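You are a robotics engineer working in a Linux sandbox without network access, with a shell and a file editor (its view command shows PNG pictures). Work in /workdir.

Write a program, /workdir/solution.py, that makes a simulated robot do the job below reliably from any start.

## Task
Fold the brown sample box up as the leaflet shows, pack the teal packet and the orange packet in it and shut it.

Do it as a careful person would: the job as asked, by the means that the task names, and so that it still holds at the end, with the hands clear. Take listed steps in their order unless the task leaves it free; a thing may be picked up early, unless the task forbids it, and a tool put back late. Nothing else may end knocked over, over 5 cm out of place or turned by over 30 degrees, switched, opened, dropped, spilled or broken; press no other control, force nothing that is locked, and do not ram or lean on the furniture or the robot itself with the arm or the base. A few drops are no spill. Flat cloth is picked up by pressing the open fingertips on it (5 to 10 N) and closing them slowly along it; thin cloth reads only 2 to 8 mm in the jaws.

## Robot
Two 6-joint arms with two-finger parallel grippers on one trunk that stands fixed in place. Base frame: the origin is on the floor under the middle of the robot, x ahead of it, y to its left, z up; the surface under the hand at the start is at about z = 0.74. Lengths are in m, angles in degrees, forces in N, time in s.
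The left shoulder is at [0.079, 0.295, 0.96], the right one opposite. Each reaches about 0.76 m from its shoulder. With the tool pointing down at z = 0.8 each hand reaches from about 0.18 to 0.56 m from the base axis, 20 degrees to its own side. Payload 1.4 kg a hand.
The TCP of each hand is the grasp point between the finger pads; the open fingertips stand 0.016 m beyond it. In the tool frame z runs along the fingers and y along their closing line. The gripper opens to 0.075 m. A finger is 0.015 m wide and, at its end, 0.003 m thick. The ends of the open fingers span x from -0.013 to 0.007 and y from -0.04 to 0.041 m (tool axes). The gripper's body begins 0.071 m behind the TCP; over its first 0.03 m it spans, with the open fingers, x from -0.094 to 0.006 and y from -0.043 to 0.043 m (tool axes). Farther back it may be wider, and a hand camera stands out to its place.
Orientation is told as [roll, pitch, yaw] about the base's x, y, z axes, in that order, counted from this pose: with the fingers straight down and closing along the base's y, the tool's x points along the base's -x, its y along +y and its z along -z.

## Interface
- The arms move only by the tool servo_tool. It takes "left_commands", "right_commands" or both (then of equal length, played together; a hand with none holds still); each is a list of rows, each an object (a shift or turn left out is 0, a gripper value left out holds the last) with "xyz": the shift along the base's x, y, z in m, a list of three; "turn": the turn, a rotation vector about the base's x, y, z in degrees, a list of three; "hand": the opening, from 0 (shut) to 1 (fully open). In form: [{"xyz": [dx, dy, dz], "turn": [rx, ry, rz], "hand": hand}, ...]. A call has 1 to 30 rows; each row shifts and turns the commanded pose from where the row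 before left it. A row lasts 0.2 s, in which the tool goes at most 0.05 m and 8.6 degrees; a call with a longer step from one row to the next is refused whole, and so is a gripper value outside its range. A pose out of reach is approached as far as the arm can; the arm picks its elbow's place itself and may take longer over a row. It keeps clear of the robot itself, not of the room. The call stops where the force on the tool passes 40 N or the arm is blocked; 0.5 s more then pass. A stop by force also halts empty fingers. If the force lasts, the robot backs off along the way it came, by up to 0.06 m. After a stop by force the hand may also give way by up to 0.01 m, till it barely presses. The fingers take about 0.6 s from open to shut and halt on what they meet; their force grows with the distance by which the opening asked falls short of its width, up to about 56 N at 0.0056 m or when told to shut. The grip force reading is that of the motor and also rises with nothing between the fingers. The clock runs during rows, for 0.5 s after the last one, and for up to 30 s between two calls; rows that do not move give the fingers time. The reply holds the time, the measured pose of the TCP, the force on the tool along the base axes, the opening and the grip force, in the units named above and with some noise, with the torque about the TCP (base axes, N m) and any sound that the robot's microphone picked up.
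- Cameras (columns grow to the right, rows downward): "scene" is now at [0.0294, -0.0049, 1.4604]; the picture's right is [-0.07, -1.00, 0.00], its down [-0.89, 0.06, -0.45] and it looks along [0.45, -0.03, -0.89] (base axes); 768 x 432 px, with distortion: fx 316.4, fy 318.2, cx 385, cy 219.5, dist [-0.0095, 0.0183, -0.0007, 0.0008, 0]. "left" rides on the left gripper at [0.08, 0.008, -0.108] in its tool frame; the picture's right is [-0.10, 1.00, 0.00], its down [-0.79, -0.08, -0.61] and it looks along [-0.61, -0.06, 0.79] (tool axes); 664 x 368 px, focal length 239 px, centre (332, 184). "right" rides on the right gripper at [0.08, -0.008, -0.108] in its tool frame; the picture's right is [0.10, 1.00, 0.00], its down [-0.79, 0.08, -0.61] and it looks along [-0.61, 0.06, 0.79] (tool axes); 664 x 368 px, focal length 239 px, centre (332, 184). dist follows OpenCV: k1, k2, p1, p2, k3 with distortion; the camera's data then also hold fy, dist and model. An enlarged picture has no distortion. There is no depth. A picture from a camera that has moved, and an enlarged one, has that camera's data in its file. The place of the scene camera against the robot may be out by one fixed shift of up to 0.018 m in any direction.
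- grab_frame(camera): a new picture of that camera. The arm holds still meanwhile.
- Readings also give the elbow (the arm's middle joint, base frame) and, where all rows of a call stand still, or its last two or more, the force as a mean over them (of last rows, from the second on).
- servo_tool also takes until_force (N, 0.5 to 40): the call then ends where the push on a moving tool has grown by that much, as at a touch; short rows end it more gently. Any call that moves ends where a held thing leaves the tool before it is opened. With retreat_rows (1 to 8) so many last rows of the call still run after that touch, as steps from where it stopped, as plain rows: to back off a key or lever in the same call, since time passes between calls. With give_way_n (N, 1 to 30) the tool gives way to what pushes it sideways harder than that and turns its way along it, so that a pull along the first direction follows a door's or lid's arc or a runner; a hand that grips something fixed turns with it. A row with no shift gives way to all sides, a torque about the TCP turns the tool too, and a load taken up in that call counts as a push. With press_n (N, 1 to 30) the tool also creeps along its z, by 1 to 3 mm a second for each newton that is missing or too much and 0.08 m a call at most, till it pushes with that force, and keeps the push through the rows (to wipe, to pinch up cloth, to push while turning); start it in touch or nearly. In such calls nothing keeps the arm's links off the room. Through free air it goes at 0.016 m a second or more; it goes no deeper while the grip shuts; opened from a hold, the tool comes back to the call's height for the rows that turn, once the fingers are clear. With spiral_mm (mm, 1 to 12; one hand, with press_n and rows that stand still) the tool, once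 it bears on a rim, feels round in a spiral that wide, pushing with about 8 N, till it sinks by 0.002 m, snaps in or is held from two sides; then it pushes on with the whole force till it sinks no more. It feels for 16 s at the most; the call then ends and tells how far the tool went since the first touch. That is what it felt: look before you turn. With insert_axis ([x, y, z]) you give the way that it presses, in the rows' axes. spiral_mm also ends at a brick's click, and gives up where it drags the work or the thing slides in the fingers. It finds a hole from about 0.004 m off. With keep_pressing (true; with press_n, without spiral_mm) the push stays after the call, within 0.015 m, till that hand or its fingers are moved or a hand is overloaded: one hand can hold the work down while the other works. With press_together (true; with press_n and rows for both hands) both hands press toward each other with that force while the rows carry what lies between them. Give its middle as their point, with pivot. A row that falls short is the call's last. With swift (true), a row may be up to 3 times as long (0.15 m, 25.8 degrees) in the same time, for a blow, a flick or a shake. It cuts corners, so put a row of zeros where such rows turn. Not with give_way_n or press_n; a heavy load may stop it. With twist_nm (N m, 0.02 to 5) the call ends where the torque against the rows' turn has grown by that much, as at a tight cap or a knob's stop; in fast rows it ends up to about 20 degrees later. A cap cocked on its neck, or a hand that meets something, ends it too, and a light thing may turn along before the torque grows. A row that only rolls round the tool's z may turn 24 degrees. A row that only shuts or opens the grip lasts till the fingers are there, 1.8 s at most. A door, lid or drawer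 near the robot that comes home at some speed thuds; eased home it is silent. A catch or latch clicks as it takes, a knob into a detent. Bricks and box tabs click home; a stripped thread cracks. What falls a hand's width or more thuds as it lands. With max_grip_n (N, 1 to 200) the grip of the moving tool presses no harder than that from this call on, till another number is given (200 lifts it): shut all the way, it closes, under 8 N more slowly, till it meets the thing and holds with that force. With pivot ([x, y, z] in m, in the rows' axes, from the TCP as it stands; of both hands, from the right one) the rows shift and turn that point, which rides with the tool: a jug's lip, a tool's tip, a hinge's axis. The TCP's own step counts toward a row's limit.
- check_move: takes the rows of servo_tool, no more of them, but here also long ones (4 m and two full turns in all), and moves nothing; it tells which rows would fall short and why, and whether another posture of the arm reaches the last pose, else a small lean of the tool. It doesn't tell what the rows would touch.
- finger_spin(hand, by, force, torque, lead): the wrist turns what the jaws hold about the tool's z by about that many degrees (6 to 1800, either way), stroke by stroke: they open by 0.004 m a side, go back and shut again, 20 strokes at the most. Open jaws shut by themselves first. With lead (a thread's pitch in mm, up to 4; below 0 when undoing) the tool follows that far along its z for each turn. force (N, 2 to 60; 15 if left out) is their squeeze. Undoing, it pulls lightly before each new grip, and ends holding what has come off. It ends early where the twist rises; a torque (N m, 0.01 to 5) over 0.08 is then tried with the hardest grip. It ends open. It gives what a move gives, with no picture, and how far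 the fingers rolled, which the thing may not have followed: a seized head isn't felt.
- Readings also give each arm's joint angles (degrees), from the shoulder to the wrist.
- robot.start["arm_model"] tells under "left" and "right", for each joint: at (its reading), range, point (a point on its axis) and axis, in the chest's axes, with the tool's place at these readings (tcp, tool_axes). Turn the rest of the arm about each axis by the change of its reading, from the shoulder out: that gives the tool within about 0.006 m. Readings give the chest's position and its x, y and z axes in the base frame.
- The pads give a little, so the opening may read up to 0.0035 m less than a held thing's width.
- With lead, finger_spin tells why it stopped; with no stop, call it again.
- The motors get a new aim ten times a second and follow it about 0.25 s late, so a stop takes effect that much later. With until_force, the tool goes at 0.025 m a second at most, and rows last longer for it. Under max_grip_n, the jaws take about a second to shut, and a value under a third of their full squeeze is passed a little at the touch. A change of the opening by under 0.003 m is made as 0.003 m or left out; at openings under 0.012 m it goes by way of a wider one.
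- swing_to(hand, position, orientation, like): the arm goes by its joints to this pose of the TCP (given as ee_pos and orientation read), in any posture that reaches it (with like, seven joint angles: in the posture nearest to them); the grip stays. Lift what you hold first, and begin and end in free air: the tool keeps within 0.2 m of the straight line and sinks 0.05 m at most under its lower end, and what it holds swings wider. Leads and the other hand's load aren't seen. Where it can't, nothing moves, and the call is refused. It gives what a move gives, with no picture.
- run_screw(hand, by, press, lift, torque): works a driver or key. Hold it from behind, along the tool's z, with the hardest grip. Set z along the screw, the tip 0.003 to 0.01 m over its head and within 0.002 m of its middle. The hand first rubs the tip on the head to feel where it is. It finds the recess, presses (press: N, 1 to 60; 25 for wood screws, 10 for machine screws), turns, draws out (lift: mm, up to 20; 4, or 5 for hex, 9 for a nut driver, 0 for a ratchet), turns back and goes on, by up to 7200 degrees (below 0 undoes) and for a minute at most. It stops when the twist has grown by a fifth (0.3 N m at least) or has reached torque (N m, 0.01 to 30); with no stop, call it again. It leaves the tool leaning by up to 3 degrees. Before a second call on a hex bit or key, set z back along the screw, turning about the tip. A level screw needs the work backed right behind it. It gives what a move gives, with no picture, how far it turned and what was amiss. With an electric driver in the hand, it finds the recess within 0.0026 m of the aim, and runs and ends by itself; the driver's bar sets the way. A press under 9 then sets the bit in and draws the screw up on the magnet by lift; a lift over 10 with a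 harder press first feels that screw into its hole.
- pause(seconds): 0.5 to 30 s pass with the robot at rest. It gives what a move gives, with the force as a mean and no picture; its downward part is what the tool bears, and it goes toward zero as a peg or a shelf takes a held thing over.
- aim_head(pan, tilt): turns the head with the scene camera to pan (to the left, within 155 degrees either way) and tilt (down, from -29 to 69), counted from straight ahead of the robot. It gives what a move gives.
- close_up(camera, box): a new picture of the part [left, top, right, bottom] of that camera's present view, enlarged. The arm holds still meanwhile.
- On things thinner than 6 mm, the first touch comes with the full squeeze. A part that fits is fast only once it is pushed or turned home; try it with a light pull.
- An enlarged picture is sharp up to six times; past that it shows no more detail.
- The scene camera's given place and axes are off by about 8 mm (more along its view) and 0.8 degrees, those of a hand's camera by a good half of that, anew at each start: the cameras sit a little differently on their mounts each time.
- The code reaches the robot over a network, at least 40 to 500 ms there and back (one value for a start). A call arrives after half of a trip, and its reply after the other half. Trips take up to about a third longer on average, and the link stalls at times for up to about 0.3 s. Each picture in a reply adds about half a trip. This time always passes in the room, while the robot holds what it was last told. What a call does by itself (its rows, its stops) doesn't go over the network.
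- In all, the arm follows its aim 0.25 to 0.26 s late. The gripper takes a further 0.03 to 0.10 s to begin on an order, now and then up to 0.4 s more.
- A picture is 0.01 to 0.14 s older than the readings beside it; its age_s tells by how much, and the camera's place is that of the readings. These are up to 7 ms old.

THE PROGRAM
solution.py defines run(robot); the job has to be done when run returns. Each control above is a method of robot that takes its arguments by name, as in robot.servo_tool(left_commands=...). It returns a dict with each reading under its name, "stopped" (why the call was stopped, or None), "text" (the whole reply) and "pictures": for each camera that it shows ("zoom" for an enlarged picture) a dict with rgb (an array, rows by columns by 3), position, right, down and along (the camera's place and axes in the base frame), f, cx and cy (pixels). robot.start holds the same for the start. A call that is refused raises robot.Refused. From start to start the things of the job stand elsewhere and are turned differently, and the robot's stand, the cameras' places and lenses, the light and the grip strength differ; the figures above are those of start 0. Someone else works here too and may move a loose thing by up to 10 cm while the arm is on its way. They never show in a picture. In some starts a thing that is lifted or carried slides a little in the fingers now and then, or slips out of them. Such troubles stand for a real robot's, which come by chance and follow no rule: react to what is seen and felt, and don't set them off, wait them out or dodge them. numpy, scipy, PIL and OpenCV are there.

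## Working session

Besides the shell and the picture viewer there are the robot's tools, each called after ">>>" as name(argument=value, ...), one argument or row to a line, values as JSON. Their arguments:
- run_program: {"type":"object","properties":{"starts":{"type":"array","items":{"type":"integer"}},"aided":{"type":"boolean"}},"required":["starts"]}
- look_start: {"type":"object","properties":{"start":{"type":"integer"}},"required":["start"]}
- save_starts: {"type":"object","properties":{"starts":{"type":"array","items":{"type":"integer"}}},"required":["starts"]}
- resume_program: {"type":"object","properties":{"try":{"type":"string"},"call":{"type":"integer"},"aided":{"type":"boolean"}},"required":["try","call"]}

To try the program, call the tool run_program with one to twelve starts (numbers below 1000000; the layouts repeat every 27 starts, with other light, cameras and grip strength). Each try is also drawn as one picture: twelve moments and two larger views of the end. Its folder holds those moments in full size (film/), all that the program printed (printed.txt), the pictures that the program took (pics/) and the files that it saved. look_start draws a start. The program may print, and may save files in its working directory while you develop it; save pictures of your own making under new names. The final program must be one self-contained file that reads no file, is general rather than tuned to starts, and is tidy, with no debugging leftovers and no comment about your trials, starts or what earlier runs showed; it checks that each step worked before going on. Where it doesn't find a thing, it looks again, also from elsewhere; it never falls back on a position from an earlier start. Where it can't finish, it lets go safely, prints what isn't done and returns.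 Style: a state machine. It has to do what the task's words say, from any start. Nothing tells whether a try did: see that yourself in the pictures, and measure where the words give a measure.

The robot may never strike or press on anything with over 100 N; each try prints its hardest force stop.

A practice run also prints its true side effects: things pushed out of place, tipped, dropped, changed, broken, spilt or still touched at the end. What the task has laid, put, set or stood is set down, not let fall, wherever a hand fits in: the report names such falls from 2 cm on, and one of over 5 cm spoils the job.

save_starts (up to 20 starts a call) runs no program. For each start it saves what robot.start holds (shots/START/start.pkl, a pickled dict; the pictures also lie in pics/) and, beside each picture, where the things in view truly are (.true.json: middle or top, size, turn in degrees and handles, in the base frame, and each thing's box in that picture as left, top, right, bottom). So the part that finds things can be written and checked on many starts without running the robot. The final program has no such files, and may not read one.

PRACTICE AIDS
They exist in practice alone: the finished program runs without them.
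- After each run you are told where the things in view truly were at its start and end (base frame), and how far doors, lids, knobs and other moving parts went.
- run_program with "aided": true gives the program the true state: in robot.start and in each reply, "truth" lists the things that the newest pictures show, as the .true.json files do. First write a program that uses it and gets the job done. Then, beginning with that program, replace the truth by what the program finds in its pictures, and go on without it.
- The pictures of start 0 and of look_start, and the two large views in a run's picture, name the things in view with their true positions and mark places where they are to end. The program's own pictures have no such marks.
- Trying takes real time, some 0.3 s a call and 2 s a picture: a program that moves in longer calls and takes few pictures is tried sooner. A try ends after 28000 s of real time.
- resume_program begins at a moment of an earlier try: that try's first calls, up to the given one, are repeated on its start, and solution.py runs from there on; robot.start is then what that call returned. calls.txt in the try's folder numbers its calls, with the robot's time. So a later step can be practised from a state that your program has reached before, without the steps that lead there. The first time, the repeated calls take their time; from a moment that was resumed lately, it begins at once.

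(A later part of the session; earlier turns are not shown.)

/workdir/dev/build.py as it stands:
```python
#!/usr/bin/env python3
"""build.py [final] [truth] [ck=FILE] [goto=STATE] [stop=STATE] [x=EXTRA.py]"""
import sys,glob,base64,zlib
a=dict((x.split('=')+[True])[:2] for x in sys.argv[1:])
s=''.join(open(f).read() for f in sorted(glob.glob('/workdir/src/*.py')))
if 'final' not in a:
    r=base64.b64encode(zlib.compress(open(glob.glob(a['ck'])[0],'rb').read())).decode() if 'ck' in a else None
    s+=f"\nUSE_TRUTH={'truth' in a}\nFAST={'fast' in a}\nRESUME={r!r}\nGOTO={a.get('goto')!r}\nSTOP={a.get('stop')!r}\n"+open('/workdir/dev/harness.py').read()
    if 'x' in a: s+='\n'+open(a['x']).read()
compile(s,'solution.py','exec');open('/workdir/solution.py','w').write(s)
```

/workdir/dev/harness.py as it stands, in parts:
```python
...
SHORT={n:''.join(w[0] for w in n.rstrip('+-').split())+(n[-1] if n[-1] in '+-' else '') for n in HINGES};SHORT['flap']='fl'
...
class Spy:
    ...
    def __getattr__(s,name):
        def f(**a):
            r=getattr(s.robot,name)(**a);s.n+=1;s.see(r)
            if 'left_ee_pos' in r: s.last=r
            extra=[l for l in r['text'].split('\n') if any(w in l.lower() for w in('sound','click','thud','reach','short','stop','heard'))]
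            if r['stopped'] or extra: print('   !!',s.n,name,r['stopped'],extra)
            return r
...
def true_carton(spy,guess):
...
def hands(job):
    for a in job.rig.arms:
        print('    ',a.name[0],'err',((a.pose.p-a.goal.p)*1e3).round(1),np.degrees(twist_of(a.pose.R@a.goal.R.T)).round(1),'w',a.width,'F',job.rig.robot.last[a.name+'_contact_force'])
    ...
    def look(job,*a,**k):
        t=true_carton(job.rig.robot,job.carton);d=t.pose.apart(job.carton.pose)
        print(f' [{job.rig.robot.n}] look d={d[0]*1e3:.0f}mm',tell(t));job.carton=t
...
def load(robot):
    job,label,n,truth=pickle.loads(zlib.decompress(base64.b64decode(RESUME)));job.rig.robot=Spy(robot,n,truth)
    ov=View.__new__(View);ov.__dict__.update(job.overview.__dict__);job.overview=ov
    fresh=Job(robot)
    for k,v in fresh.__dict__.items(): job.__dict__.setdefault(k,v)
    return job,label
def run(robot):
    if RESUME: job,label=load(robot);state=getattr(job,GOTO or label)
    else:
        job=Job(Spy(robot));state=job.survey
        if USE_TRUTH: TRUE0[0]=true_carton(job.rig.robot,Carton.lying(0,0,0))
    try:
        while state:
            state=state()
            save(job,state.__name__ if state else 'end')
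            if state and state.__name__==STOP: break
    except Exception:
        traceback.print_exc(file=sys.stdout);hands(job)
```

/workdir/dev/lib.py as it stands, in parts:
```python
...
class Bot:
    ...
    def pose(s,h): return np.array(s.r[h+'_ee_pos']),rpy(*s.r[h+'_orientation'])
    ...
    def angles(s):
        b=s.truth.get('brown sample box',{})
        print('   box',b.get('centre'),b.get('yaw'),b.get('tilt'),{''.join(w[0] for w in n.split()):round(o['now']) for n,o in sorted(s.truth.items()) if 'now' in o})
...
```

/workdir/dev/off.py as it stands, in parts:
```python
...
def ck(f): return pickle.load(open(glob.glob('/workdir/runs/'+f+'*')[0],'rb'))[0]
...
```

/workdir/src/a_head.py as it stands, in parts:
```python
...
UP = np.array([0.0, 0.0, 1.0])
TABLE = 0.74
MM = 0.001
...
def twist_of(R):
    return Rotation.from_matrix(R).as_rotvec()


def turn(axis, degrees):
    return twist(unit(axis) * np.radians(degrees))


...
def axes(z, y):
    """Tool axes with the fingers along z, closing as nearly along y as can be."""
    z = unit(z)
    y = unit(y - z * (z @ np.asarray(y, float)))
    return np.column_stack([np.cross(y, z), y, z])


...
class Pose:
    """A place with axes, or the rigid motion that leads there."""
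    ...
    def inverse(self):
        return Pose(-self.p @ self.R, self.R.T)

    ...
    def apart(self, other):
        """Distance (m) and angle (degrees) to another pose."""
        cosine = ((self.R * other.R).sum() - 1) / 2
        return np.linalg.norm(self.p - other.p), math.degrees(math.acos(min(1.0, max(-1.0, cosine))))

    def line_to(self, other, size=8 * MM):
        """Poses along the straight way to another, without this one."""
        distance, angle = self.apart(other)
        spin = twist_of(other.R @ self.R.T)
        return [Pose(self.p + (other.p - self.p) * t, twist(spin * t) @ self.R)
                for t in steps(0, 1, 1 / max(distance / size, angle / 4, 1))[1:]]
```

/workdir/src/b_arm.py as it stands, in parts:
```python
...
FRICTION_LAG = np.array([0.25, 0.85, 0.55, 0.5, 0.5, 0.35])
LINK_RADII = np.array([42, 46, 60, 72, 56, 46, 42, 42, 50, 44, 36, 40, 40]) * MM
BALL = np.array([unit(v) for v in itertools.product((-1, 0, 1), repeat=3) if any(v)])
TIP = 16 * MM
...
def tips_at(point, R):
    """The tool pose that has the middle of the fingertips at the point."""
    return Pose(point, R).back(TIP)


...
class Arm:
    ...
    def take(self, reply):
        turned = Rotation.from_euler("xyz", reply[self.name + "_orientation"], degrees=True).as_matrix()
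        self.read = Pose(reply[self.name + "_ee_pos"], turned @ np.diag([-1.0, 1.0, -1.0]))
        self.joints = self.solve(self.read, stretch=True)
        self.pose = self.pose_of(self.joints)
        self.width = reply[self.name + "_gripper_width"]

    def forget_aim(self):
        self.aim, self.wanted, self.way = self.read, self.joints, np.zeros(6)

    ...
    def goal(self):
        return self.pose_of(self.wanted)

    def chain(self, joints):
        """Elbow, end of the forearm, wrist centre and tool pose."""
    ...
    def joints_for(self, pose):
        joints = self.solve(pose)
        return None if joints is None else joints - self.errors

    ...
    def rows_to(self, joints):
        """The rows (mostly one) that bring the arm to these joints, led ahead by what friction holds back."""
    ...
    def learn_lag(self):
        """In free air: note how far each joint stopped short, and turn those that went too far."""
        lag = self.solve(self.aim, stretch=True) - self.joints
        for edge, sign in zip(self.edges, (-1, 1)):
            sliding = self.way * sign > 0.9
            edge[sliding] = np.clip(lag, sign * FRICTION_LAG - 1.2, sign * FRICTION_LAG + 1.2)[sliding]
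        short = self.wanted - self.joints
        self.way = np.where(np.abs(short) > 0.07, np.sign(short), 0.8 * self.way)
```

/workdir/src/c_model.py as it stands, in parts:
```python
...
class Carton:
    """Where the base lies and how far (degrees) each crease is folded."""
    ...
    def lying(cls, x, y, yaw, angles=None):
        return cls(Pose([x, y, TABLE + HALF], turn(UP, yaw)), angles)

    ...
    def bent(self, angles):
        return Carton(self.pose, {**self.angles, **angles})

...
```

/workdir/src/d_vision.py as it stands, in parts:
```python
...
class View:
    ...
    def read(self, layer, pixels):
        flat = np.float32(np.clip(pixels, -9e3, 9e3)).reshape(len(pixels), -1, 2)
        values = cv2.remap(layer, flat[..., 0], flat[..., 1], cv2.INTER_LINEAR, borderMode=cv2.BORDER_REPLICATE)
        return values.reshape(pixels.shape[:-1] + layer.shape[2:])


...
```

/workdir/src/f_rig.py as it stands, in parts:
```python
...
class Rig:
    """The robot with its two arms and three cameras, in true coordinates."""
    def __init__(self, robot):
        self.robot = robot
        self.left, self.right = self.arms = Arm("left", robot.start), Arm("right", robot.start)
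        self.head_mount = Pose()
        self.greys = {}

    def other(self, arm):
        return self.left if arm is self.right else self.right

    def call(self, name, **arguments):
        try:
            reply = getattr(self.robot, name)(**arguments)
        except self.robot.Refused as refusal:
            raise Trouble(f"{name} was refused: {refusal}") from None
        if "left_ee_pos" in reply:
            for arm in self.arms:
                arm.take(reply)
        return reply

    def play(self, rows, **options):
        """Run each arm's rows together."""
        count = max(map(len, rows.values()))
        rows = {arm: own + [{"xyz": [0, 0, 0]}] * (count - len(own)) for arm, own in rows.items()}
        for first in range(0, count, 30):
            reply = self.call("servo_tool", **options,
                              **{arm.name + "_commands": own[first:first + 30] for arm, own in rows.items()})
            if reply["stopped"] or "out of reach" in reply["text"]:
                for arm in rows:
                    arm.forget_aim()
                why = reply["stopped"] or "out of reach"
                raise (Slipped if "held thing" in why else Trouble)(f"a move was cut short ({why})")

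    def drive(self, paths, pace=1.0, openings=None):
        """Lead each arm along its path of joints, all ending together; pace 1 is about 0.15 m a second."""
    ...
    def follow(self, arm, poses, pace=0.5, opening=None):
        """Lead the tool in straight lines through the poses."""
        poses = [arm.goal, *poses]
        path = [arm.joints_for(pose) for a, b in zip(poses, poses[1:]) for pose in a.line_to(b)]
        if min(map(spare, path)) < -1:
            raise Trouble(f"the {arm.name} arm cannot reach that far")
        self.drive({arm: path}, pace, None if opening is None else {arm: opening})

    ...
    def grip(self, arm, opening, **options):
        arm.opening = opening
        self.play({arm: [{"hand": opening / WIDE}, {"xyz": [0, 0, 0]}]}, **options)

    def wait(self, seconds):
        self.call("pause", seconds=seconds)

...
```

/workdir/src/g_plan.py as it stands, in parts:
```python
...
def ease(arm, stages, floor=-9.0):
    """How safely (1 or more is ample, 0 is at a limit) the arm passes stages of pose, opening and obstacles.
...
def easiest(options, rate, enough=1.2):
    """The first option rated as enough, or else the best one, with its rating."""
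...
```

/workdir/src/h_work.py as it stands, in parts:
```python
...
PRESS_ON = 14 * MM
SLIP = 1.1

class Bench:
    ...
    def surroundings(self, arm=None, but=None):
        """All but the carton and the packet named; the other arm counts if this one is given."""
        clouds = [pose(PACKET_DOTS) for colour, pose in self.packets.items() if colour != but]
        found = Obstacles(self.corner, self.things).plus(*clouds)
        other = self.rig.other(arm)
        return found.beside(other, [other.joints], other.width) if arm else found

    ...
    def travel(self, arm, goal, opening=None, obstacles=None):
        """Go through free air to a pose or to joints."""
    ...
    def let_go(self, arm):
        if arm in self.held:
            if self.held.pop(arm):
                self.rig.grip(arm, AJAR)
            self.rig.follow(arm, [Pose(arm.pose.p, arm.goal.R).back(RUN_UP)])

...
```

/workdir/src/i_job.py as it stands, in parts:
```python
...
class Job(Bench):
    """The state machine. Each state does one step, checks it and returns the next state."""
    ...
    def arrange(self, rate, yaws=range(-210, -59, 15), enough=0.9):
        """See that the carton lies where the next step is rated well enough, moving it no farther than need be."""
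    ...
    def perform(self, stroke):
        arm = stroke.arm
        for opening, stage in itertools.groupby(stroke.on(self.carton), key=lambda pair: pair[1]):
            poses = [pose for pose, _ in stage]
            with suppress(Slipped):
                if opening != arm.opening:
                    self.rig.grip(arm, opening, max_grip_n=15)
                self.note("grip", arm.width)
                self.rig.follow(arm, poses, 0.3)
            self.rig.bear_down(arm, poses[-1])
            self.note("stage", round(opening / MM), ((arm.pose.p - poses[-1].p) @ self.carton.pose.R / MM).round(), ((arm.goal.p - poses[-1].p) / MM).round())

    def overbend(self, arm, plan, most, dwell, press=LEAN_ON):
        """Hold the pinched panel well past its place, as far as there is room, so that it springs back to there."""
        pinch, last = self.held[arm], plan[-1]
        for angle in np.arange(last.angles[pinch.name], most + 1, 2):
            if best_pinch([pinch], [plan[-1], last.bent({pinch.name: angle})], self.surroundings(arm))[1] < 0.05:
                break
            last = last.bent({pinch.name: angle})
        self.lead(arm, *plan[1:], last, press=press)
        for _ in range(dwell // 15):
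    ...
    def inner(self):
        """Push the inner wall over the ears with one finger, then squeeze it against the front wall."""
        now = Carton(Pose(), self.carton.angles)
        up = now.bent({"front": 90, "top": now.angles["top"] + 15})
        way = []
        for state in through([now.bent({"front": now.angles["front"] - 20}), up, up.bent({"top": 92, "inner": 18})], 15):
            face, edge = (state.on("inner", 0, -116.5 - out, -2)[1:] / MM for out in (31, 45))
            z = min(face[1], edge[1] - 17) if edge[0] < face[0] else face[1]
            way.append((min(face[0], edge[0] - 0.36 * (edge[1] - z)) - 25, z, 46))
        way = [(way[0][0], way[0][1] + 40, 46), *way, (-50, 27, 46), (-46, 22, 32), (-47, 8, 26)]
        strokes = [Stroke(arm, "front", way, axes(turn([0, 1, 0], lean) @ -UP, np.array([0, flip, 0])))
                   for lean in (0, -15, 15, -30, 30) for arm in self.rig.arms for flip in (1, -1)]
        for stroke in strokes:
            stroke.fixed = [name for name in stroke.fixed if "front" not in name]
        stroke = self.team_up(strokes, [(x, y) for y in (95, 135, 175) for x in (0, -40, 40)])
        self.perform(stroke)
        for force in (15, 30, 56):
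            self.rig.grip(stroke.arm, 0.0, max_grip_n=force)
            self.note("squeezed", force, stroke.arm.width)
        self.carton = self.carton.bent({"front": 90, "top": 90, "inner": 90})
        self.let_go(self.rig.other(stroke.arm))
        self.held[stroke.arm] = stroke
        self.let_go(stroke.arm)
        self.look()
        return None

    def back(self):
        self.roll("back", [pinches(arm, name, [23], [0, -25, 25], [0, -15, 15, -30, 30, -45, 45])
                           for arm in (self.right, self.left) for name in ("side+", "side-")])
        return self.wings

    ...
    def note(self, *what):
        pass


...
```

```bash
cd /workdir; python3 - <<'E'
p='src/f_rig.py';s=open(p).read()
s=s.replace('''                for arm in rows:
                    arm.forget_aim()
                why''','''                for arm in self.arms:
                    if arm in rows:
                        arm.forget_aim()
                    elif reply["stopped"]:
                        arm.aim = arm.read
                        self.call("servo_tool", **{arm.name + "_commands": arm.rows_to(arm.wanted)})
                why''')
s=s.replace('''                arm.take(reply)
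        return reply
''','''                arm.take(reply)
        self.clicks += sum(line.count("click") for line in reply["text"].splitlines() if line.startswith("heard"))
        return reply
''').replace('''        self.greys = {}
''','''        self.greys = {}
        self.clicks = 0
''')
open(p,'w').write(s)
p='src/b_arm.py';s=open(p).read()
s=s.replace('''        for edge, sign in zip(self.edges, (-1, 1)):''','''        if np.abs(lag).max() > GREATEST_LAG:
            lag = lag * GREATEST_LAG / np.abs(lag).max() / 2
            self.aim = self.chain(self.joints + lag)[3]
        for edge, sign in zip(self.edges, (-1, 1)):''').replace("LINK_RADII = ","GREATEST_LAG = 2.8\nLINK_RADII = ")
open(p,'w').write(s)
p='src/i_job.py';s=open(p).read()
a=s.index("        for force in (15, 30, 56):");b=s.index("    def back(")
s=s[:a]+'''        arm = stroke.arm
        self.rig.grip(arm, 0.0, max_grip_n=200)
        self.note("squeezed", arm.width)
        self.carton = self.carton.bent({"front": 90, "top": 82, "inner": 98})
        self.let_go(self.rig.other(arm))
        wall = Pose(arm.pose.p, arm.goal.R)
        top = tips_at(wall([0, 0, TIP]) * [1, 1, 0] + (TABLE + 0.051) * UP, wall.R)
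        self.rig.grip(arm, 24 * MM)
        self.rig.follow(arm, [wall, top + 0.02 * UP])
        self.rig.grip(arm, 0.0)
        self.rig.settle(arm)
        self.held[arm] = None
        self.rig.follow(arm, [top + -PRESS_ON * UP], 0.2)
        self.note("clicks", self.rig.clicks)
        self.let_go(arm)
        self.look()
        return self.back

'''+s[b:]
open(p,'w').write(s)
p='dev/harness.py';s=open(p).read()
s=s.replace("    for k,v in fresh.__dict__.items(): job.__dict__.setdefault(k,v)\n","    for k,v in fresh.__dict__.items(): job.__dict__.setdefault(k,v)\n    for k,v in fresh.rig.__dict__.items(): job.rig.__dict__.setdefault(k,v)\n")
s=s.replace("if r['stopped'] or extra: print('   !!',s.n,name,r['stopped'],extra)","if r['stopped'] or extra: print('   !!',s.n,name,[e[:70] for e in extra] or r['stopped'])")
s+='''_settle=Rig.settle
def settle(rig,arm,within=1.0*MM):
    _settle(rig,arm,within);d,a=arm.pose.apart(arm.goal)
    if d>within+1.5*MM: print(f'   ?? settle {arm.name} left {d*1e3:.1f}mm {a:.1f}deg',(arm.joints-arm.wanted).round(1))
Rig.settle=settle
'''
open(p,'w').write(s)
E
python3 dev/build.py truth fast ck=runs/041_start0/ck_0298* goto=inner
```

```text
(no output)
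```

>>> resume_program(
  try="041_start0",
  call=298,
  aided=true,
)

```text
start 0: the program ran to its end; ended at 775 s after 8 calls; force stops 1, the hardest at 40 N; side effects: none; picture: runs/049_start0/film.png
truly, at the start (base frame, m): brown sample box middle [0.386, -0.034, 0.741], turned -114.0 degrees; teal packet middle [0.317, 0.179, 0.749], turned -1.0 degrees; brown sample box inside top [0.388, -0.035, 0.743], turned -114.0 degrees; orange packet middle [0.532, 0.175, 0.749], turned -48.0 degrees; brown sample box right side middle [0.348, -0.122, 0.741], turned to -0.0 degrees (shut 90.0, open 0.0); brown sample box right front ear middle [0.268, -0.086, 0.741], turned to -0.0 degrees (shut 90.0, open 0.0); spool of white cord middle [0.45, 0.31, 0.763], turned 180.0 degrees; brown sample box front wall middle [0.308, 0.0, 0.741], turned to -0.0 degrees (shut 90.0, open 0.0); brown sample box wall top middle [0.283, 0.011, 0.741], turned to -0.0 degrees (shut 90.0, open 0.0); brown sample box right back ear middle [0.426, -0.156, 0.741], turned to 0.0 degrees (shut 90.0, open 0.0); brown sample box inner wall middle [0.258, 0.022, 0.741], turned to 0.0 degrees (shut 90.0, open 0.0); brown sample box left front ear middle [0.345, 0.088, 0.741], turned to -0.0 degrees (shut 90.0, open 0.0); brown sample box back wall middle [0.465, -0.069, 0.741], turned to -0.0 degrees (shut 90.0, open 0.0); brown sample box left side middle [0.425, 0.053, 0.741], turned to -0.0 degrees (shut 90.0, open 0.0); brown sample box left back ear middle [0.503, 0.019, 0.741], turned to 0.0 degrees (shut 90.0, open 0.0); brown sample box right lid wing middle [0.507, -0.18, 0.741], turned to 0.0 degrees (shut 90.0, open 0.0)
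truly, at the end (base frame, m): brown sample box middle [0.47, -0.046, 0.742], turned -150.0 degrees; teal packet middle [0.317, 0.179, 0.749], turned -1.0 degrees; brown sample box inside top [0.47, -0.047, 0.743], turned -150.0 degrees; orange packet middle [0.532, 0.175, 0.749], turned -48.0 degrees; brown sample box back wall middle [0.513, -0.12, 0.742], turned to -0.0 degrees (shut 90.0, open 0.0); brown sample box right back ear middle [0.459, -0.121, 0.768], turned to 85.9 degrees (shut 90.0, open 0.0); brown sample box lid middle [0.554, -0.189, 0.742], turned to 0.0 degrees (shut 90.0, open 0.0); brown sample box left back ear middle [0.54, -0.074, 0.767], turned to 86.8 degrees (shut 90.0, open 0.0); brown sample box right lid wing middle [0.482, -0.234, 0.742], turned to 1.3 degrees (shut 90.0, open 0.0); brown sample box right side middle [0.406, -0.083, 0.766], turned to 84.2 degrees (shut 90.0, open 0.0); brown sample box left lid wing middle [0.628, -0.149, 0.742], turned to 0.1 degrees (shut 90.0, open 0.0); brown sample box left side middle [0.533, -0.009, 0.766], turned to 86.0 degrees (shut 90.0, open 0.0); brown sample box lid flap middle [0.592, -0.255, 0.742], turned to 0.7 degrees (shut 90.0, open 0.0); brown sample box right front ear middle [0.4, -0.016, 0.768], turned to 85.9 degrees (shut 90.0, open 0.0); brown sample box left front ear middle [0.478, 0.027, 0.767], turned to 89.5 degrees (shut 90.0, open 0.0); brown sample box front wall middle [0.431, 0.021, 0.76], turned to 49.5 degrees (shut 90.0, open 0.0)
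truly, parts that move: brown sample box right side turns from 90 (shut) to 0 (open) degrees: -0 at the start, -0 to 84.2 on the way, 84.2 at the end; brown sample box right front ear turns from 90 (shut) to 0 (open) degrees: -0 at the start, -0 to 85.9 on the way, 85.9 at the end; brown sample box front wall turns from 90 (shut) to 0 (open) degrees: -0 at the start, -0 to 49.5 on the way, 49.5 at the end; brown sample box wall top turns from 90 (shut) to 0 (open) degrees: -0 at the start, -0 to 1.3 on the way, 1.3 at the end; brown sample box right back ear turns from 90 (shut) to 0 (open) degrees: 0 at the start, 0 to 85.9 on the way, 85.9 at the end; brown sample box inner wall turns from 90 (shut) to 0 (open) degrees: 0 at the start, 0 to 0.9 on the way, 0.9 at the end; brown sample box left front ear turns from 90 (shut) to 0 (open) degrees: -0 at the start, -0 to 89.5 on the way, 89.5 at the end; brown sample box back wall turns from 90 (shut) to 0 (open) degrees: -0 at the start, -0 to -0 on the way, -0 at the end
 [298 t=759] pinch left 1.63 
   !! 305 servo_tool ['stops so far: 1, the hardest at 40 N', 'stopped in row 5 (right hand): the force on the tool passed its limit ']
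   !! 306 servo_tool ['stops so far: 1, the hardest at 40 N']
Traceback (most recent call last):
  File "solution.py", line 1763, in run
    state=state()
  File "solution.py", line 1606, in inner
    stroke = self.team_up(strokes, [(x, y) for y in (95, 135, 175) for x in (0, -40, 40)])
  File "solution.py", line 1492, in team_up
    self.pin(self.rig.other(stroke.arm), hold)
    ~~~~~~~~^^^^^^^^^^^^^^^^^^^^^^^^^^^^^^^^^^
  File "solution.py", line 1315, in pin
    self.rig.follow(arm, [pose + -PRESS_ON * UP], 0.3)
    ~~~~~~~~~~~~~~~^^^^^^^^^^^^^^^^^^^^^^^^^^^^^^^^^^^
  File "solution.py", line 930, in follow
    self.drive({arm: path}, pace, None if opening is None else {arm: opening})
    ~~~~~~~~~~^^^^^^^^^^^^^^^^^^^^^^^^^^^^^^^^^^^^^^^^^^^^^^^^^^^^^^^^^^^^^^^^
  File "solution.py", line 922, in drive
    self.play(rows)
    ~~~~~~~~~^^^^^^
  File "solution.py", line 902, in play
    raise (Slipped if "held thing" in why else Trouble)(f"a move was cut short ({why})")
sol.Trouble: a move was cut short (stopped in row 5 (right hand): the force on the tool passed its limit at 40 N (the readings are from after the stop); the commanded pose is now the measured one)
     l err [-6.  -3.3  4.4] [0.4 0.2 0.7] w 0.0749 F [-0.4, -0.4, 0.0]
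     r err [0. 0. 0.] [0. 0. 0.] w 0.0 F [-0.4, -0.4, 0.0]
```

```bash
cd /workdir; python3 - <<'E'
p='src/h_work.py';s=open(p).read()
s=s.replace('''        self.rig.follow(arm, [pose + -PRESS_ON * UP], 0.3)
''','''        self.rig.follow(arm, [pose + -PRESS_ON * UP], GENTLY)
''').replace("SLIP = 1.1","GENTLY = 0.12\nSLIP = 1.1")
open(p,'w').write(s)
p='src/i_job.py';s=open(p).read()
s=s.replace("[top + -PRESS_ON * UP], 0.2)","[top + -PRESS_ON * UP], GENTLY)")
open(p,'w').write(s)
p='dev/harness.py';s=open(p).read()
s=s.replace("if any(w in l.lower() for w in('sound','click','thud','reach','short','stop','heard'))]","if any(w in l.lower() for w in('sound','click','thud','reach','short','stop','heard')) and 'stops so far' not in l]")
s=s.replace("traceback.print_exc(file=sys.stdout);hands(job)","e=sys.exc_info();print('FAIL',repr(e[1])[:200],[f'{f.name}:{f.lineno}' for f in traceback.extract_tb(e[2])][1:]);hands(job)")
open(p,'w').write(s)
E
python3 dev/build.py truth fast ck=runs/041_start0/ck_0298* goto=inner
```

```text
(no output)
```

>>> resume_program(
  try="041_start0",
  call=298,
  aided=true,
)

```text
start 0: the program ran to its end; ended at 1464 s after 239 calls; force stops 0; side effects: none; picture: runs/050_start0/film.png
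truly, at the start (base frame, m): brown sample box middle [0.386, -0.034, 0.741], turned -114.0 degrees; teal packet middle [0.317, 0.179, 0.749], turned -1.0 degrees; brown sample box inside top [0.388, -0.035, 0.743], turned -114.0 degrees; orange packet middle [0.532, 0.175, 0.749], turned -48.0 degrees; brown sample box right side middle [0.348, -0.122, 0.741], turned to -0.0 degrees (shut 90.0, open 0.0); brown sample box right front ear middle [0.268, -0.086, 0.741], turned to -0.0 degrees (shut 90.0, open 0.0); spool of white cord middle [0.45, 0.31, 0.763], turned 180.0 degrees; brown sample box front wall middle [0.308, 0.0, 0.741], turned to -0.0 degrees (shut 90.0, open 0.0); brown sample box wall top middle [0.283, 0.011, 0.741], turned to -0.0 degrees (shut 90.0, open 0.0); brown sample box right back ear middle [0.426, -0.156, 0.741], turned to 0.0 degrees (shut 90.0, open 0.0); brown sample box inner wall middle [0.258, 0.022, 0.741], turned to 0.0 degrees (shut 90.0, open 0.0); brown sample box left front ear middle [0.345, 0.088, 0.741], turned to -0.0 degrees (shut 90.0, open 0.0); brown sample box back wall middle [0.465, -0.069, 0.741], turned to -0.0 degrees (shut 90.0, open 0.0); brown sample box left side middle [0.425, 0.053, 0.741], turned to -0.0 degrees (shut 90.0, open 0.0); brown sample box left back ear middle [0.503, 0.019, 0.741], turned to 0.0 degrees (shut 90.0, open 0.0); brown sample box right lid wing middle [0.507, -0.18, 0.741], turned to 0.0 degrees (shut 90.0, open 0.0)
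truly, at the end (base frame, m): brown sample box middle [0.385, -0.064, 0.742], turned -46.0 degrees; teal packet middle [0.317, 0.179, 0.749], turned -1.0 degrees; brown sample box inside top [0.386, -0.063, 0.743], turned -46.0 degrees; orange packet middle [0.532, 0.175, 0.749], turned -48.0 degrees; brown sample box lid flap middle [0.523, 0.071, 0.856], turned to 49.3 degrees (shut 90.0, open 0.0); brown sample box left lid wing middle [0.435, 0.082, 0.819], turned to 83.3 degrees (shut 90.0, open 0.0); brown sample box lid middle [0.489, 0.038, 0.803], turned to -0.1 degrees (shut 90.0, open 0.0); brown sample box right lid wing middle [0.532, -0.017, 0.819], turned to 84.6 degrees (shut 90.0, open 0.0); brown sample box back wall middle [0.443, -0.008, 0.756], turned to 36.2 degrees (shut 90.0, open 0.0); brown sample box left back ear middle [0.395, 0.009, 0.766], turned to 89.1 degrees (shut 90.0, open 0.0); brown sample box right back ear middle [0.458, -0.055, 0.766], turned to 89.1 degrees (shut 90.0, open 0.0); brown sample box left side middle [0.335, -0.013, 0.766], turned to 89.6 degrees (shut 90.0, open 0.0); spool of white cord middle [0.45, 0.31, 0.763], turned 180.0 degrees; brown sample box right side middle [0.435, -0.116, 0.766], turned to 89.7 degrees (shut 90.0, open 0.0); brown sample box wall top middle [0.343, -0.105, 0.79], turned to 80.8 degrees (shut 90.0, open 0.0); brown sample box front wall middle [0.341, -0.108, 0.766], turned to 89.5 degrees (shut 90.0, open 0.0)
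truly, parts that move: brown sample box right side turns from 90 (shut) to 0 (open) degrees: -0 at the start, -0 to 90.5 on the way, 89.7 at the end; brown sample box right front ear turns from 90 (shut) to 0 (open) degrees: -0 at the start, -0 to 97.8 on the way, 89.6 at the end; brown sample box front wall turns from 90 (shut) to 0 (open) degrees: -0 at the start, -0 to 90.8 on the way, 89.5 at the end; brown sample box wall top turns from 90 (shut) to 0 (open) degrees: -0 at the start, -0 to 98.3 on the way, 80.8 at the end; brown sample box right back ear turns from 90 (shut) to 0 (open) degrees: 0 at the start, 0 to 89.2 on the way, 89.1 at the end; brown sample box inner wall turns from 90 (shut) to 0 (open) degrees: 0 at the start, 0 to 107.9 on the way, 98.2 at the end; brown sample box left front ear turns from 90 (shut) to 0 (open) degrees: -0 at the start, -0 to 97 on the way, 89.6 at the end; brown sample box back wall turns from 90 (shut) to 0 (open) degrees: -0 at the start, -0.2 to 83.2 on the way, 36.2 at the end
741) yaw -90.0 tilt 0.0 s+=90 fe+=90 be+=89 s-=90 fe-=90 be-=89 f=90 t=81 i=98 b=38 w+=82 w-=57
 [451 t=1190] overbent 148 | T (0.387,-0.051,0.741) yaw -91.5 tilt 0.0 s+=90 fe+=90 be+=89 s-=90 fe-=90 be-=89 f=90 t=81 i=98 b=37 w+=147 w-=57
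 [455] look d=10mm (0.392,-0.049,0.741) yaw -92.2 tilt 0.0 s+=90 fe+=90 be+=89 s-=90 fe-=90 be-=89 f=90 t=81 i=98 b=39 l=-1 w+=82 w-=57
=== 455 t=1200 wings
 [455 t=1200] pinch left wing+ 0.88 (22, -5, -15, 1) 
 [457] look d=0mm (0.392,-0.049,0.741) yaw -92.2 tilt 0.0 s+=90 fe+=90 be+=89 s-=90 fe-=90 be-=89 f=90 t=81 i=98 b=39 l=-1 w+=82 w-=57
   ?? settle left left 4.2mm 0.6deg [ 0.1 -0.1 -0.3 -0.3  0.2  0.1]
 [470 t=1280] overbent 148 | T (0.396,-0.050,0.744) yaw -92.8 tilt 1.9 s+=90 fe+=90 be+=89 s-=90 fe-=90 be-=89 f=90 t=81 i=98 b=37 l=3 w+=148 w-=57
 [474] look d=4mm (0.390,-0.045,0.741) yaw -93.0 tilt 0.0 s+=90 fe+=90 be+=89 s-=90 fe-=90 be-=89 f=90 t=81 i=98 b=37 w+=85 w-=57
=== 474 t=1290 wings
 [474 t=1290] arrange (array([ 0.38 , -0.061]), -60) 1.19 
 [474 t=1290] pinch right side+ 1.74 (23, 0, 0, 1) 
 [476] look d=0mm (0.390,-0.045,0.741) yaw -93.0 tilt 0.0 s+=90 fe+=90 be+=89 s-=90 fe-=90 be-=89 f=90 t=81 i=98 b=37 w+=85 w-=57
 [488 t=1317] pinch right wing- 1.19 (22, 20, 0, -1) 
 [492] look d=5mm (0.385,-0.062,0.741) yaw -60.6 tilt 0.0 s+=90 fe+=90 be+=89 s-=90 fe-=90 be-=89 f=90 t=81 i=98 b=37 w+=85 w-=57
   ?? settle right left 2.8mm 0.7deg [ 0.2  0.1 -0.4  0.  -0.5  0.4]
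 [507 t=1407] overbent 144 | T (0.387,-0.068,0.744) yaw -59.5 tilt 1.9 s+=90 fe+=90 be+=89 s-=90 fe-=90 be-=89 f=90 t=81 i=98 b=36 l=1 w+=85 w-=143
 [511] look d=3mm (0.384,-0.065,0.741) yaw -61.0 tilt 0.0 s+=90 fe+=90 be+=89 s-=90 fe-=90 be-=89 f=90 t=81 i=98 b=36 w+=85 w-=83
=== 511 t=1416 wings
=== 511 t=1416 flap
 [511 t=1416] arrange (array([ 0.38 , -0.061]), -45) 1.35 
 [511 t=1416] pinch right side+ 1.95 (23, 0, 0, 1) 
 [513] look d=0mm (0.384,-0.065,0.741) yaw -61.0 tilt 0.0 s+=90 fe+=90 be+=89 s-=90 fe-=90 be-=89 f=90 t=81 i=98 b=36 w+=85 w-=83
 [524 t=1433] pinch left flap 1.36 (22, -20, 30, -1) 
 [526] look d=2mm (0.381,-0.062,0.741) yaw -45.8 tilt 0.0 s+=90 fe+=90 be+=89 s-=90 fe-=90 be-=89 f=90 t=81 i=98 b=36 w+=85 w-=83
 [533 t=1456] overbent 100 | T (0.381,-0.065,0.746) yaw -45.8 tilt 3.9 s+=90 fe+=90 be+=89 s-=90 fe-=90 be-=89 f=90 t=81 i=98 b=36 l=2 fl=102 w+=85 w-=83
 [537] look d=4mm (0.385,-0.064,0.741) yaw -45.5 tilt 0.0 s+=90 fe+=90 be+=89 s-=90 fe-=90 be-=89 f=90 t=81 i=98 b=36 fl=49 w+=85 w-=83
=== 537 t=1464 end
```

```bash
cd /workdir; cut -c1-190 runs/050_start0/printed.txt | sed -E 's/s\+=[0-9]+ fe\+=[0-9]+ be\+=[0-9]+ s-=[0-9]+ fe-=[0-9]+ be-=[0-9]+//' | head -52; grep -o '"brown sample box inside".\{0,500\}' -m1 <(python3 -c "
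import json;print(json.dumps(json.load(open('shots/0/pics/000_scene.true.json'))))") | head -3; python3 -c "
import json,glob
for o in (lambda d: d if isinstance(d,list) else d.get('things',d))(json.load(open(glob.glob('/workdir/shots/0/pics/*scene.true.json')[0]))):
    if 'packet' in o['name'] or 'inside' in o['name'] or o['name']=='brown sample box': print(o)"
```

```text
 [298 t=759] pinch left 1.63 
 [305] look d=0mm (0.470,-0.046,0.741) yaw -149.4 tilt 0.0  f=50 t=1 i=1 w+=1
 [310 t=784] grip 0.0458 | T (0.470,-0.046,0.741) yaw -149.4 tilt 0.0  f=50 t=1 i=1 w+=1
 [315 t=796] stage 46 [-5.  7. -7.] [  0.  -0. -23.] | T (0.470,-0.046,0.741) yaw -149.5 tilt 0.0  f=91 t=98 i=26 w+=1
 [316 t=798] grip 0.0304 | T (0.470,-0.046,0.741) yaw -149.5 tilt 0.0  f=91 t=98 i=50 w+=1
 [319 t=802] stage 32 [-4. -3. -4.] [ 0. -0. -6.] | T (0.470,-0.046,0.741) yaw -149.5 tilt 0.0  f=90 t=98 i=48 w+=1
   !! 320 servo_tool ['stopped in row 2 (left hand): the held thing left the tool; the comman']
 [325 t=809] stage 26 [-3. -5.  1.] [  0.  -0. -20.] | T (0.470,-0.046,0.741) yaw -149.4 tilt 0.0  f=90 t=98 i=58 w+=1
 [326 t=811] squeezed 0.0088 | T (0.471,-0.048,0.741) yaw -150.0 tilt 0.0  f=90 t=72 i=108 w+=1
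   ?? settle left left 5.8mm 0.4deg [-0.   0.4  0.6 -0.6  0.2 -0. ]
   !! 335 servo_tool ['heard: click, click']
 [335 t=824] clicks 2 | T (0.472,-0.048,0.741) yaw -149.9 tilt 0.0  f=90 t=81 i=98 w+=1
 [336] look d=4mm (0.472,-0.049,0.741) yaw -149.8 tilt 0.0  f=90 t=81 i=98 w+=1
=== 336 t=826 back
 [336 t=826] arrange (array([ 0.38 , -0.061]), -135) 1.42 
 [336 t=826] pinch right side+ 2.0 (23, 0, 0, 1) 
 [338] look d=0mm (0.472,-0.049,0.741) yaw -149.8 tilt 0.0  f=90 t=81 i=98 w+=1
   ?? settle right left 2.6mm 0.3deg [-0.2  0.   0.3  0.  -0.  -0.2]
 [349 t=852] pinch right side+ 1.42 (23, -25, -45, 1) 
 [353] look d=6mm (0.386,-0.061,0.741) yaw -135.5 tilt 0.0  f=90 t=81 i=98 w+=1
 [363 t=890] rolled | T (0.439,-0.099,0.807) yaw -136.2 tilt 88.2  f=90 t=81 i=98 b=83 l=5 w+=1
 [366] look d=6mm (0.390,-0.057,0.741) yaw -135.5 tilt 0.0  f=90 t=81 i=98 b=39 w+=1
=== 366 t=899 wings
 [366 t=899] pinch right wing+ 2.0 (22, -20, 15, 1) 
 [368] look d=0mm (0.390,-0.057,0.741) yaw -135.5 tilt 0.0  f=90 t=81 i=98 b=39 w+=1
 [380 t=927] overbent 115 | T (0.401,-0.047,0.746) yaw -138.1 tilt 3.5  f=90 t=81 i=98 b=37 l=3 w+=110
 [384] look d=5mm (0.388,-0.052,0.741) yaw -135.7 tilt 0.0  f=90 t=81 i=98 b=39 w+=56
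=== 384 t=936 wings
 [384 t=936] arrange (array([ 0.38 , -0.061]), -90) 0.99 
 [384 t=936] pinch right side+ 1.8 (23, 0, 0, 1) 
 [386] look d=0mm (0.388,-0.052,0.741) yaw -135.7 tilt 0.0  f=90 t=81 i=98 b=39 w+=56
 [398 t=956] pinch left wing- 0.99 (22, 20, 0, -1) 
 [400] look d=7mm (0.384,-0.055,0.741) yaw -90.0 tilt 0.0  f=90 t=81 i=98 b=39 w+=56
 [411 t=986] overbent 113 | T (0.391,-0.064,0.741) yaw -88.8 tilt 0.0  f=90 t=81 i=98 b=38 l=3 w+=56 w-=111
 [415] look d=2mm (0.383,-0.057,0.741) yaw -89.9 tilt 0.0  f=90 t=81 i=98 b=38 w+=56 w-=57
=== 415 t=995 wings
 [415 t=995] pinch right wing+ 0.88 (22, -5, -15, 1) 
 [417] look d=0mm (0.383,-0.057,0.741) yaw -89.9 tilt 0.0  f=90 t=81 i=98 b=38 w+=56 w-=57
 [431 t=1087] overbent 142 | T (0.392,-0.046,0.743) yaw -90.0 tilt 1.2  f=90 t=81 i=98 b=38 l=2 w+=140 w-=57
 [435] look d=5mm (0.383,-0.052,0.741) yaw -90.0 tilt 0.0  f=90 t=81 i=98 b=38 w+=82 w-=57
=== 435 t=1098 wings
 [435 t=1098] pinch left wing+ 0.88 (22, -5, -15, 1) 
 [438] look d=0mm (0.383,-0.052,0.741) yaw -90.0 tilt 0.0  f=90 t=81 i=98 b=38 w+=82 w-=57
 [451 t=1190] overbent 148 | T (0.387,-0.051,0.741) yaw -91.5 tilt 0.0  f=90 t=81 i=98 b=37 w+=147 w-=57
 [455] look d=10mm (0.392,-0.049,0.741) yaw -92.2 tilt 0.0  f=90 t=81 i=98 b=39 l=-1 w+=82 w-=57
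=== 455 t=1200 wings
 [455 t=1200] pinch left wing+ 0.88 (22, -5, -15, 1) 
 [457] look d=0mm (0.392,-0.049,0.741) yaw -92.2 tilt 0.0  f=90 t=81 i=98 b=39 l=-1 w+=82 w-=57
   ?? settle left left 4.2mm 0.6deg [ 0.1 -0.1 -0.3 -0.3  0.2  0.1]
 [470 t=1280] overbent 148 | T (0.396,-0.050,0.744) yaw -92.8 tilt 1.9  f=90 t=81 i=98 b=37 l=3 w+=148 w-=57
 [474] look d=4mm (0.390,-0.045,0.741) yaw -93.0 tilt 0.0  f=90 t=81 i=98 b=37 w+=85 w-=57
=== 474 t=1290 wings
"brown sample box inside", "top": [0.388, -0.035, 0.743], "size": [0.116, 0.086], "yaw": -114.0}, {"name": "orange packet", "centre": [0.532, 0.175, 0.749], "size": [0.048, 0.075, 0.018], "yaw": -48.0, "tilt": 0, "foot_top_z": [0.74, 0.758], "box": [297, 158, 328, 188]}, {"name": "brown sample box right side", "centre": [0.348, -0.122, 0.741], "moves": "turns", "axis": [-0.91, 0.4, 0.0], "pivot": [0.358, -0.1, 0.741], "now": -0.0, "shut_open": [90.0, 0.0], "box": [411, 206, 442, 251]}, {"name": "brown sample box right f
{'name': 'brown sample box', 'centre': [0.386, -0.034, 0.741], 'size': [0.143, 0.123, 0.003], 'yaw': -114.0, 'tilt': 0, 'foot_top_z': [0.74, 0.743], 'box': [357, 189, 425, 245]}
{'name': 'teal packet', 'centre': [0.317, 0.179, 0.749], 'size': [0.048, 0.075, 0.018], 'yaw': -1.0, 'tilt': 0, 'foot_top_z': [0.74, 0.758], 'box': [291, 234, 324, 257]}
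{'name': 'brown sample box inside', 'top': [0.388, -0.035, 0.743], 'size': [0.116, 0.086], 'yaw': -114.0}
{'name': 'orange packet', 'centre': [0.532, 0.175, 0.749], 'size': [0.048, 0.075, 0.018], 'yaw': -48.0, 'tilt': 0, 'foot_top_z': [0.74, 0.758], 'box': [297, 158, 328, 188]}
```

View /workdir/runs/050_start0/film.png

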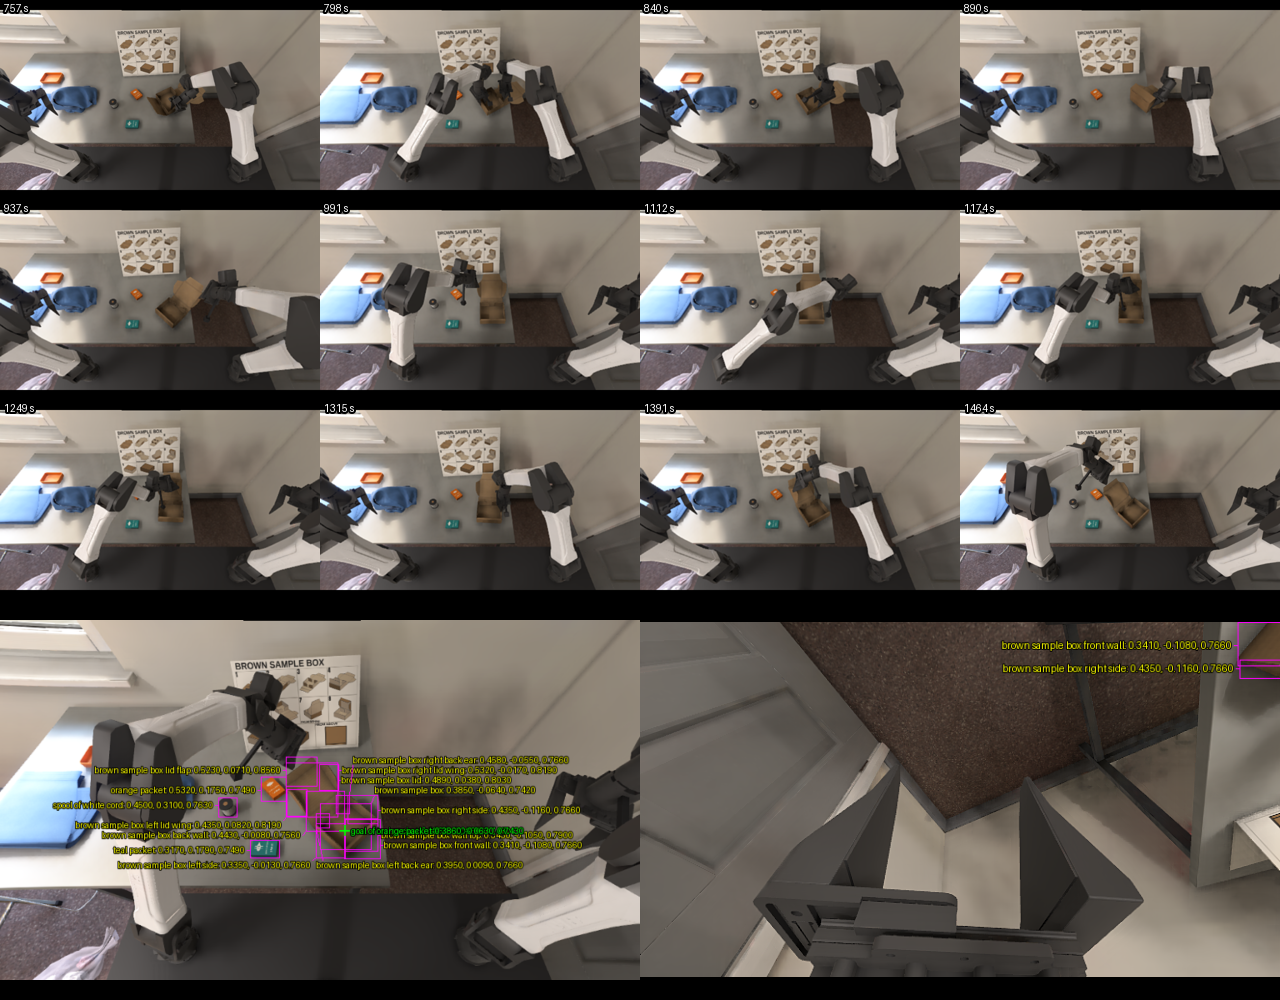

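```bash
cd /workdir; cat > dev/x.py <<'E'
def key(point,tilt,opening,finger=0):
    y,z=np.array(point)-finger*opening/2*np.array([np.cos(np.radians(tilt)),np.sin(np.radians(tilt))])
    return y,z,tilt,opening
class Gest:
    def __init__(s,arm,keys,flip,lean=0,x=0):
        s.arm=arm;s.keys=keys
        s.local=[(tips_at(np.array([x,y,z])*MM,turn([1,0,0],t)@turn([0,1,0],lean)@axes(-UP,[0,flip,0])),w*MM) for y,z,t,w in keys]
    def on(s,c): return [(c.pose@p,w) for p,w in s.local]
def scripts(c):
    now=Carton(Pose(),c.angles)
    def lid(b,l,s): return now.bent({'back':b,'lid':l}).on('lid',0,109.6+s,-2)[1:]/MM
    def flap(l,f,r=28): return now.bent({'back':90,'lid':l,'flap':f}).on('flap',0,222.7+r,-2)[1:]/MM
    b0=c.angles['back']
    y0,z0=lid(b0,0,62)
    B=[key((y0+55,z0+25),-45,70,-1),key((y0+30,z0+5),-45,70,-1)]+[key(lid(b,l,s),-45,70,-1) for b,l,s in((55,0,62),(72,0,60),(90,0,58),(90,20,58),(90,40,56),(90,58,55))]
    stop=key((-65,22),68,0)
    A=[key((-85,40),68,0)]+[stop]*7
    hold=B[-1];f0=c.angles['flap']
    up=[key((-100,45),68,45),key(flap(58,f0)+[-30,25],68,45,1),key(flap(58,f0-15),68,45,1)]+[key(flap(58,f),68,45,1) for f in (70,88,108)]
    A+=up;B+=[hold]*len(up)
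    A+=[key((-62,26),68,45,-1),key((-62,14),68,45,-1),key((-62,14),68,45,-1),key((-95,30),68,45,-1),key((-95,30),68,45,-1),key((-95,30),68,45,-1)]
    B+=[key(lid(90,68,57),-37,70,-1),key(lid(90,77,59),-30,70,-1),key(lid(90,84,61),-25,70,-1),key(lid(90,84,61),-25,70,-1),key(lid(90,100,63),-15,70,-1),key(lid(90,40,63)+[10,0],-15,70,-1)]
    return A,B
def plan2(job,c):
    A,B=scripts(c);ob=job.surroundings();out=[]
    for keys,arm in ((A,job.right if abs(c.yaw)<90 else job.left),(B,job.left if abs(c.yaw)<90 else job.right)):
        out.append(easiest([Gest(arm,keys,f,l) for l in(0,15,-15,30,-30) for f in(1,-1)],lambda g,fl:ease(arm,[(p,w,ob) for p,w in g.on(c)],fl),1.0))
    return out
def exp(self):
    self.look()
    self.arrange(lambda c:min(s for _,s in plan2(self,c)),yaws=range(-45,31,15))
    for a in self.rig.arms: self.let_go(a)
    self.look()
    return self.exp2
def exp2(self):
    (A,sa),(B,sb)=plan2(self,self.carton);print(sa,sb)
    a,b=A.on(self.carton),B.on(self.carton)
    self.travel(A.arm,*a[0]);self.travel(B.arm,*b[0]);self.rig.settle(A.arm);self.rig.settle(B.arm)
    c0=self.carton
    for k in range(1,len(a)):
        paths={};op={}
        for g,(p,w) in ((A,a[k]),(B,b[k])):
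            if g.keys[k]!=g.keys[k-1]:
                paths[g.arm]=[g.arm.joints_for(q) for q in g.arm.goal.line_to(p)]
                if w!=g.arm.opening: op[g.arm]=w
        self.rig.drive(paths,0.3,op)
        t=true_carton(self.rig.robot,self.carton);d=c0.pose.inverse()@t.pose
        print(k,'d',(d.p/MM).round().astype(int),'tilt %.0f'%np.degrees(twist_of(d.R))[0],' '.join(f'{SHORT[n]}={t.angles[n]:.0f}' for n in('back','lid','flap','wing+','wing-')),*[((g.arm.pose.p-g.arm.goal.p)@c0.pose.R/MM).round().astype(int) for g in(A,B)])
    self.rig.wait(10);self.look()
Job.exp=exp;Job.exp2=exp2
E
cat > dev/e1.py <<'E'
exec(open('/workdir/dev/off.py').read());exec(open('/workdir/dev/x.py').read())
j=ck('050_start0/ck_0537');j.packets={}
for x,y in ((.38,-.08),(.38,-.02),(.46,-.05),(.34,-.05)):
  print(x,y,*[f"{yaw}:"+'/'.join(f'{s:.1f}' for _,s in plan2(j,Carton.lying(x,y,yaw,j.carton.angles))) for yaw in (-45,-30,-15,0,15,30,150,165,180,-165,-150,-135)])
j=ck('050_start0/ck_0537')
for x,y in ((.38,-.08),(.38,-.02),(.46,-.05),(.34,-.05)):
  print(x,y,*[f"{yaw}:"+'/'.join(f'{s:.1f}' for _,s in plan2(j,Carton.lying(x,y,yaw,j.carton.angles))) for yaw in (-45,-30,-15,0,15,30,150,165,180,-165,-150,-135)])
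for a,b in zip(*scripts(j.carton)): print(np.round(a),np.round(b))
E
python3 dev/e1.py
```

```text
0.38 -0.08 -45:0.6/-1.0 -30:2.0/2.0 -15:2.0/2.0 0:2.0/2.0 15:2.0/2.0 30:2.0/0.8 150:1.1/0.8 165:1.2/2.0 180:1.2/2.0 -165:1.2/2.0 -150:0.6/2.0 -135:-1.0/-1.0
0.38 -0.02 -45:-1.0/-1.0 -30:0.6/1.8 -15:1.2/-0.4 0:1.2/2.0 15:1.2/2.0 30:1.1/0.8 150:1.1/0.8 165:1.2/2.0 180:1.2/2.0 -165:1.2/1.8 -150:0.4/1.2 -135:-1.0/-1.0
0.46 -0.05 -45:0.9/-1.0 -30:1.2/1.3 -15:1.9/2.0 0:2.0/2.0 15:1.9/2.0 30:1.6/2.0 150:0.8/2.0 165:1.1/2.0 180:1.2/2.0 -165:1.2/2.0 -150:1.2/-1.0 -135:0.8/-1.0
0.34 -0.05 -45:-1.0/2.0 -30:-0.8/2.0 -15:1.1/2.0 0:2.0/2.0 15:1.2/1.6 30:1.3/-1.0 150:1.1/-1.0 165:1.2/1.6 180:1.2/2.0 -165:1.1/2.0 -150:0.3/2.0 -135:-1.0/1.6
0.38 -0.08 -45:0.6/-1.0 -30:2.0/1.9 -15:2.0/2.0 0:2.0/2.0 15:2.0/0.1 30:2.0/-0.5 150:1.1/0.8 165:1.2/2.0 180:1.2/2.0 -165:1.2/2.0 -150:0.6/2.0 -135:-1.0/-1.0
0.38 -0.02 -45:-1.0/-1.0 -30:0.6/0.7 -15:1.2/-0.4 0:1.2/2.0 15:1.2/-0.2 30:1.1/-0.5 150:0.7/0.8 165:0.7/2.0 180:0.9/2.0 -165:0.4/1.8 -150:-0.2/1.2 -135:-1.0/-1.0
0.46 -0.05 -45:0.9/-1.0 -30:1.2/0.9 -15:1.9/-0.3 0:2.0/2.0 15:1.9/2.0 30:1.6/0.1 150:0.2/2.0 165:0.6/2.0 180:0.7/2.0 -165:1.1/2.0 -150:1.2/-1.0 -135:0.8/-1.0
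0.34 -0.05 -45:-1.0/1.2 -30:-0.8/2.0 -15:1.1/2.0 0:2.0/0.0 15:1.2/0.3 30:1.3/-1.0 150:0.8/-1.0 165:1.2/1.6 180:0.6/2.0 -165:0.4/2.0 -150:0.3/2.0 -135:-1.0/1.6
[-85.  40.  68.   0.] [231.  64. -45.  70.]
[-65.  22.  68.   0.] [206.  44. -45.  70.]
[-65.  22.  68.   0.] [151.  64. -45.  70.]
[-65.  22.  68.   0.] [122.  77. -45.  70.]
[-65.  22.  68.   0.] [ 88.  81. -45.  70.]
[-65.  22.  68.   0.] [ 68.  79. -45.  70.]
[-65.  22.  68.   0.] [ 52.  68. -45.  70.]
[-65.  22.  68.   0.] [ 41.  54. -45.  70.]
[-100.   45.   68.   45.] [ 41.  54. -45.  70.]
[-100.  106.   68.   45.] [ 41.  54. -45.  70.]
[-71.  88.  68.  45.] [ 41.  54. -45.  70.]
[-66.  72.  68.  45.] [ 41.  54. -45.  70.]
[-60.  65.  68.  45.] [ 41.  54. -45.  70.]
[-52.  60.  68.  45.] [ 41.  54. -45.  70.]
[-54.  47.  68.  45.] [ 37.  50. -37.  70.]
[-54.  35.  68.  45.] [ 35.  46. -30.  70.]
[-54.  35.  68.  45.] [ 33.  42. -25.  70.]
[-87.  51.  68.  45.] [ 33.  42. -25.  70.]
[-87.  51.  68.  45.] [ 33.  30. -15.  70.]
[-87.  51.  68.  45.] [ 66.  89. -15.  70.]
```

```bash
cd /workdir; python3 dev/build.py truth fast ck=runs/050_start0/ck_0537* goto=exp x=dev/x.py
```

```text
(no output)
```

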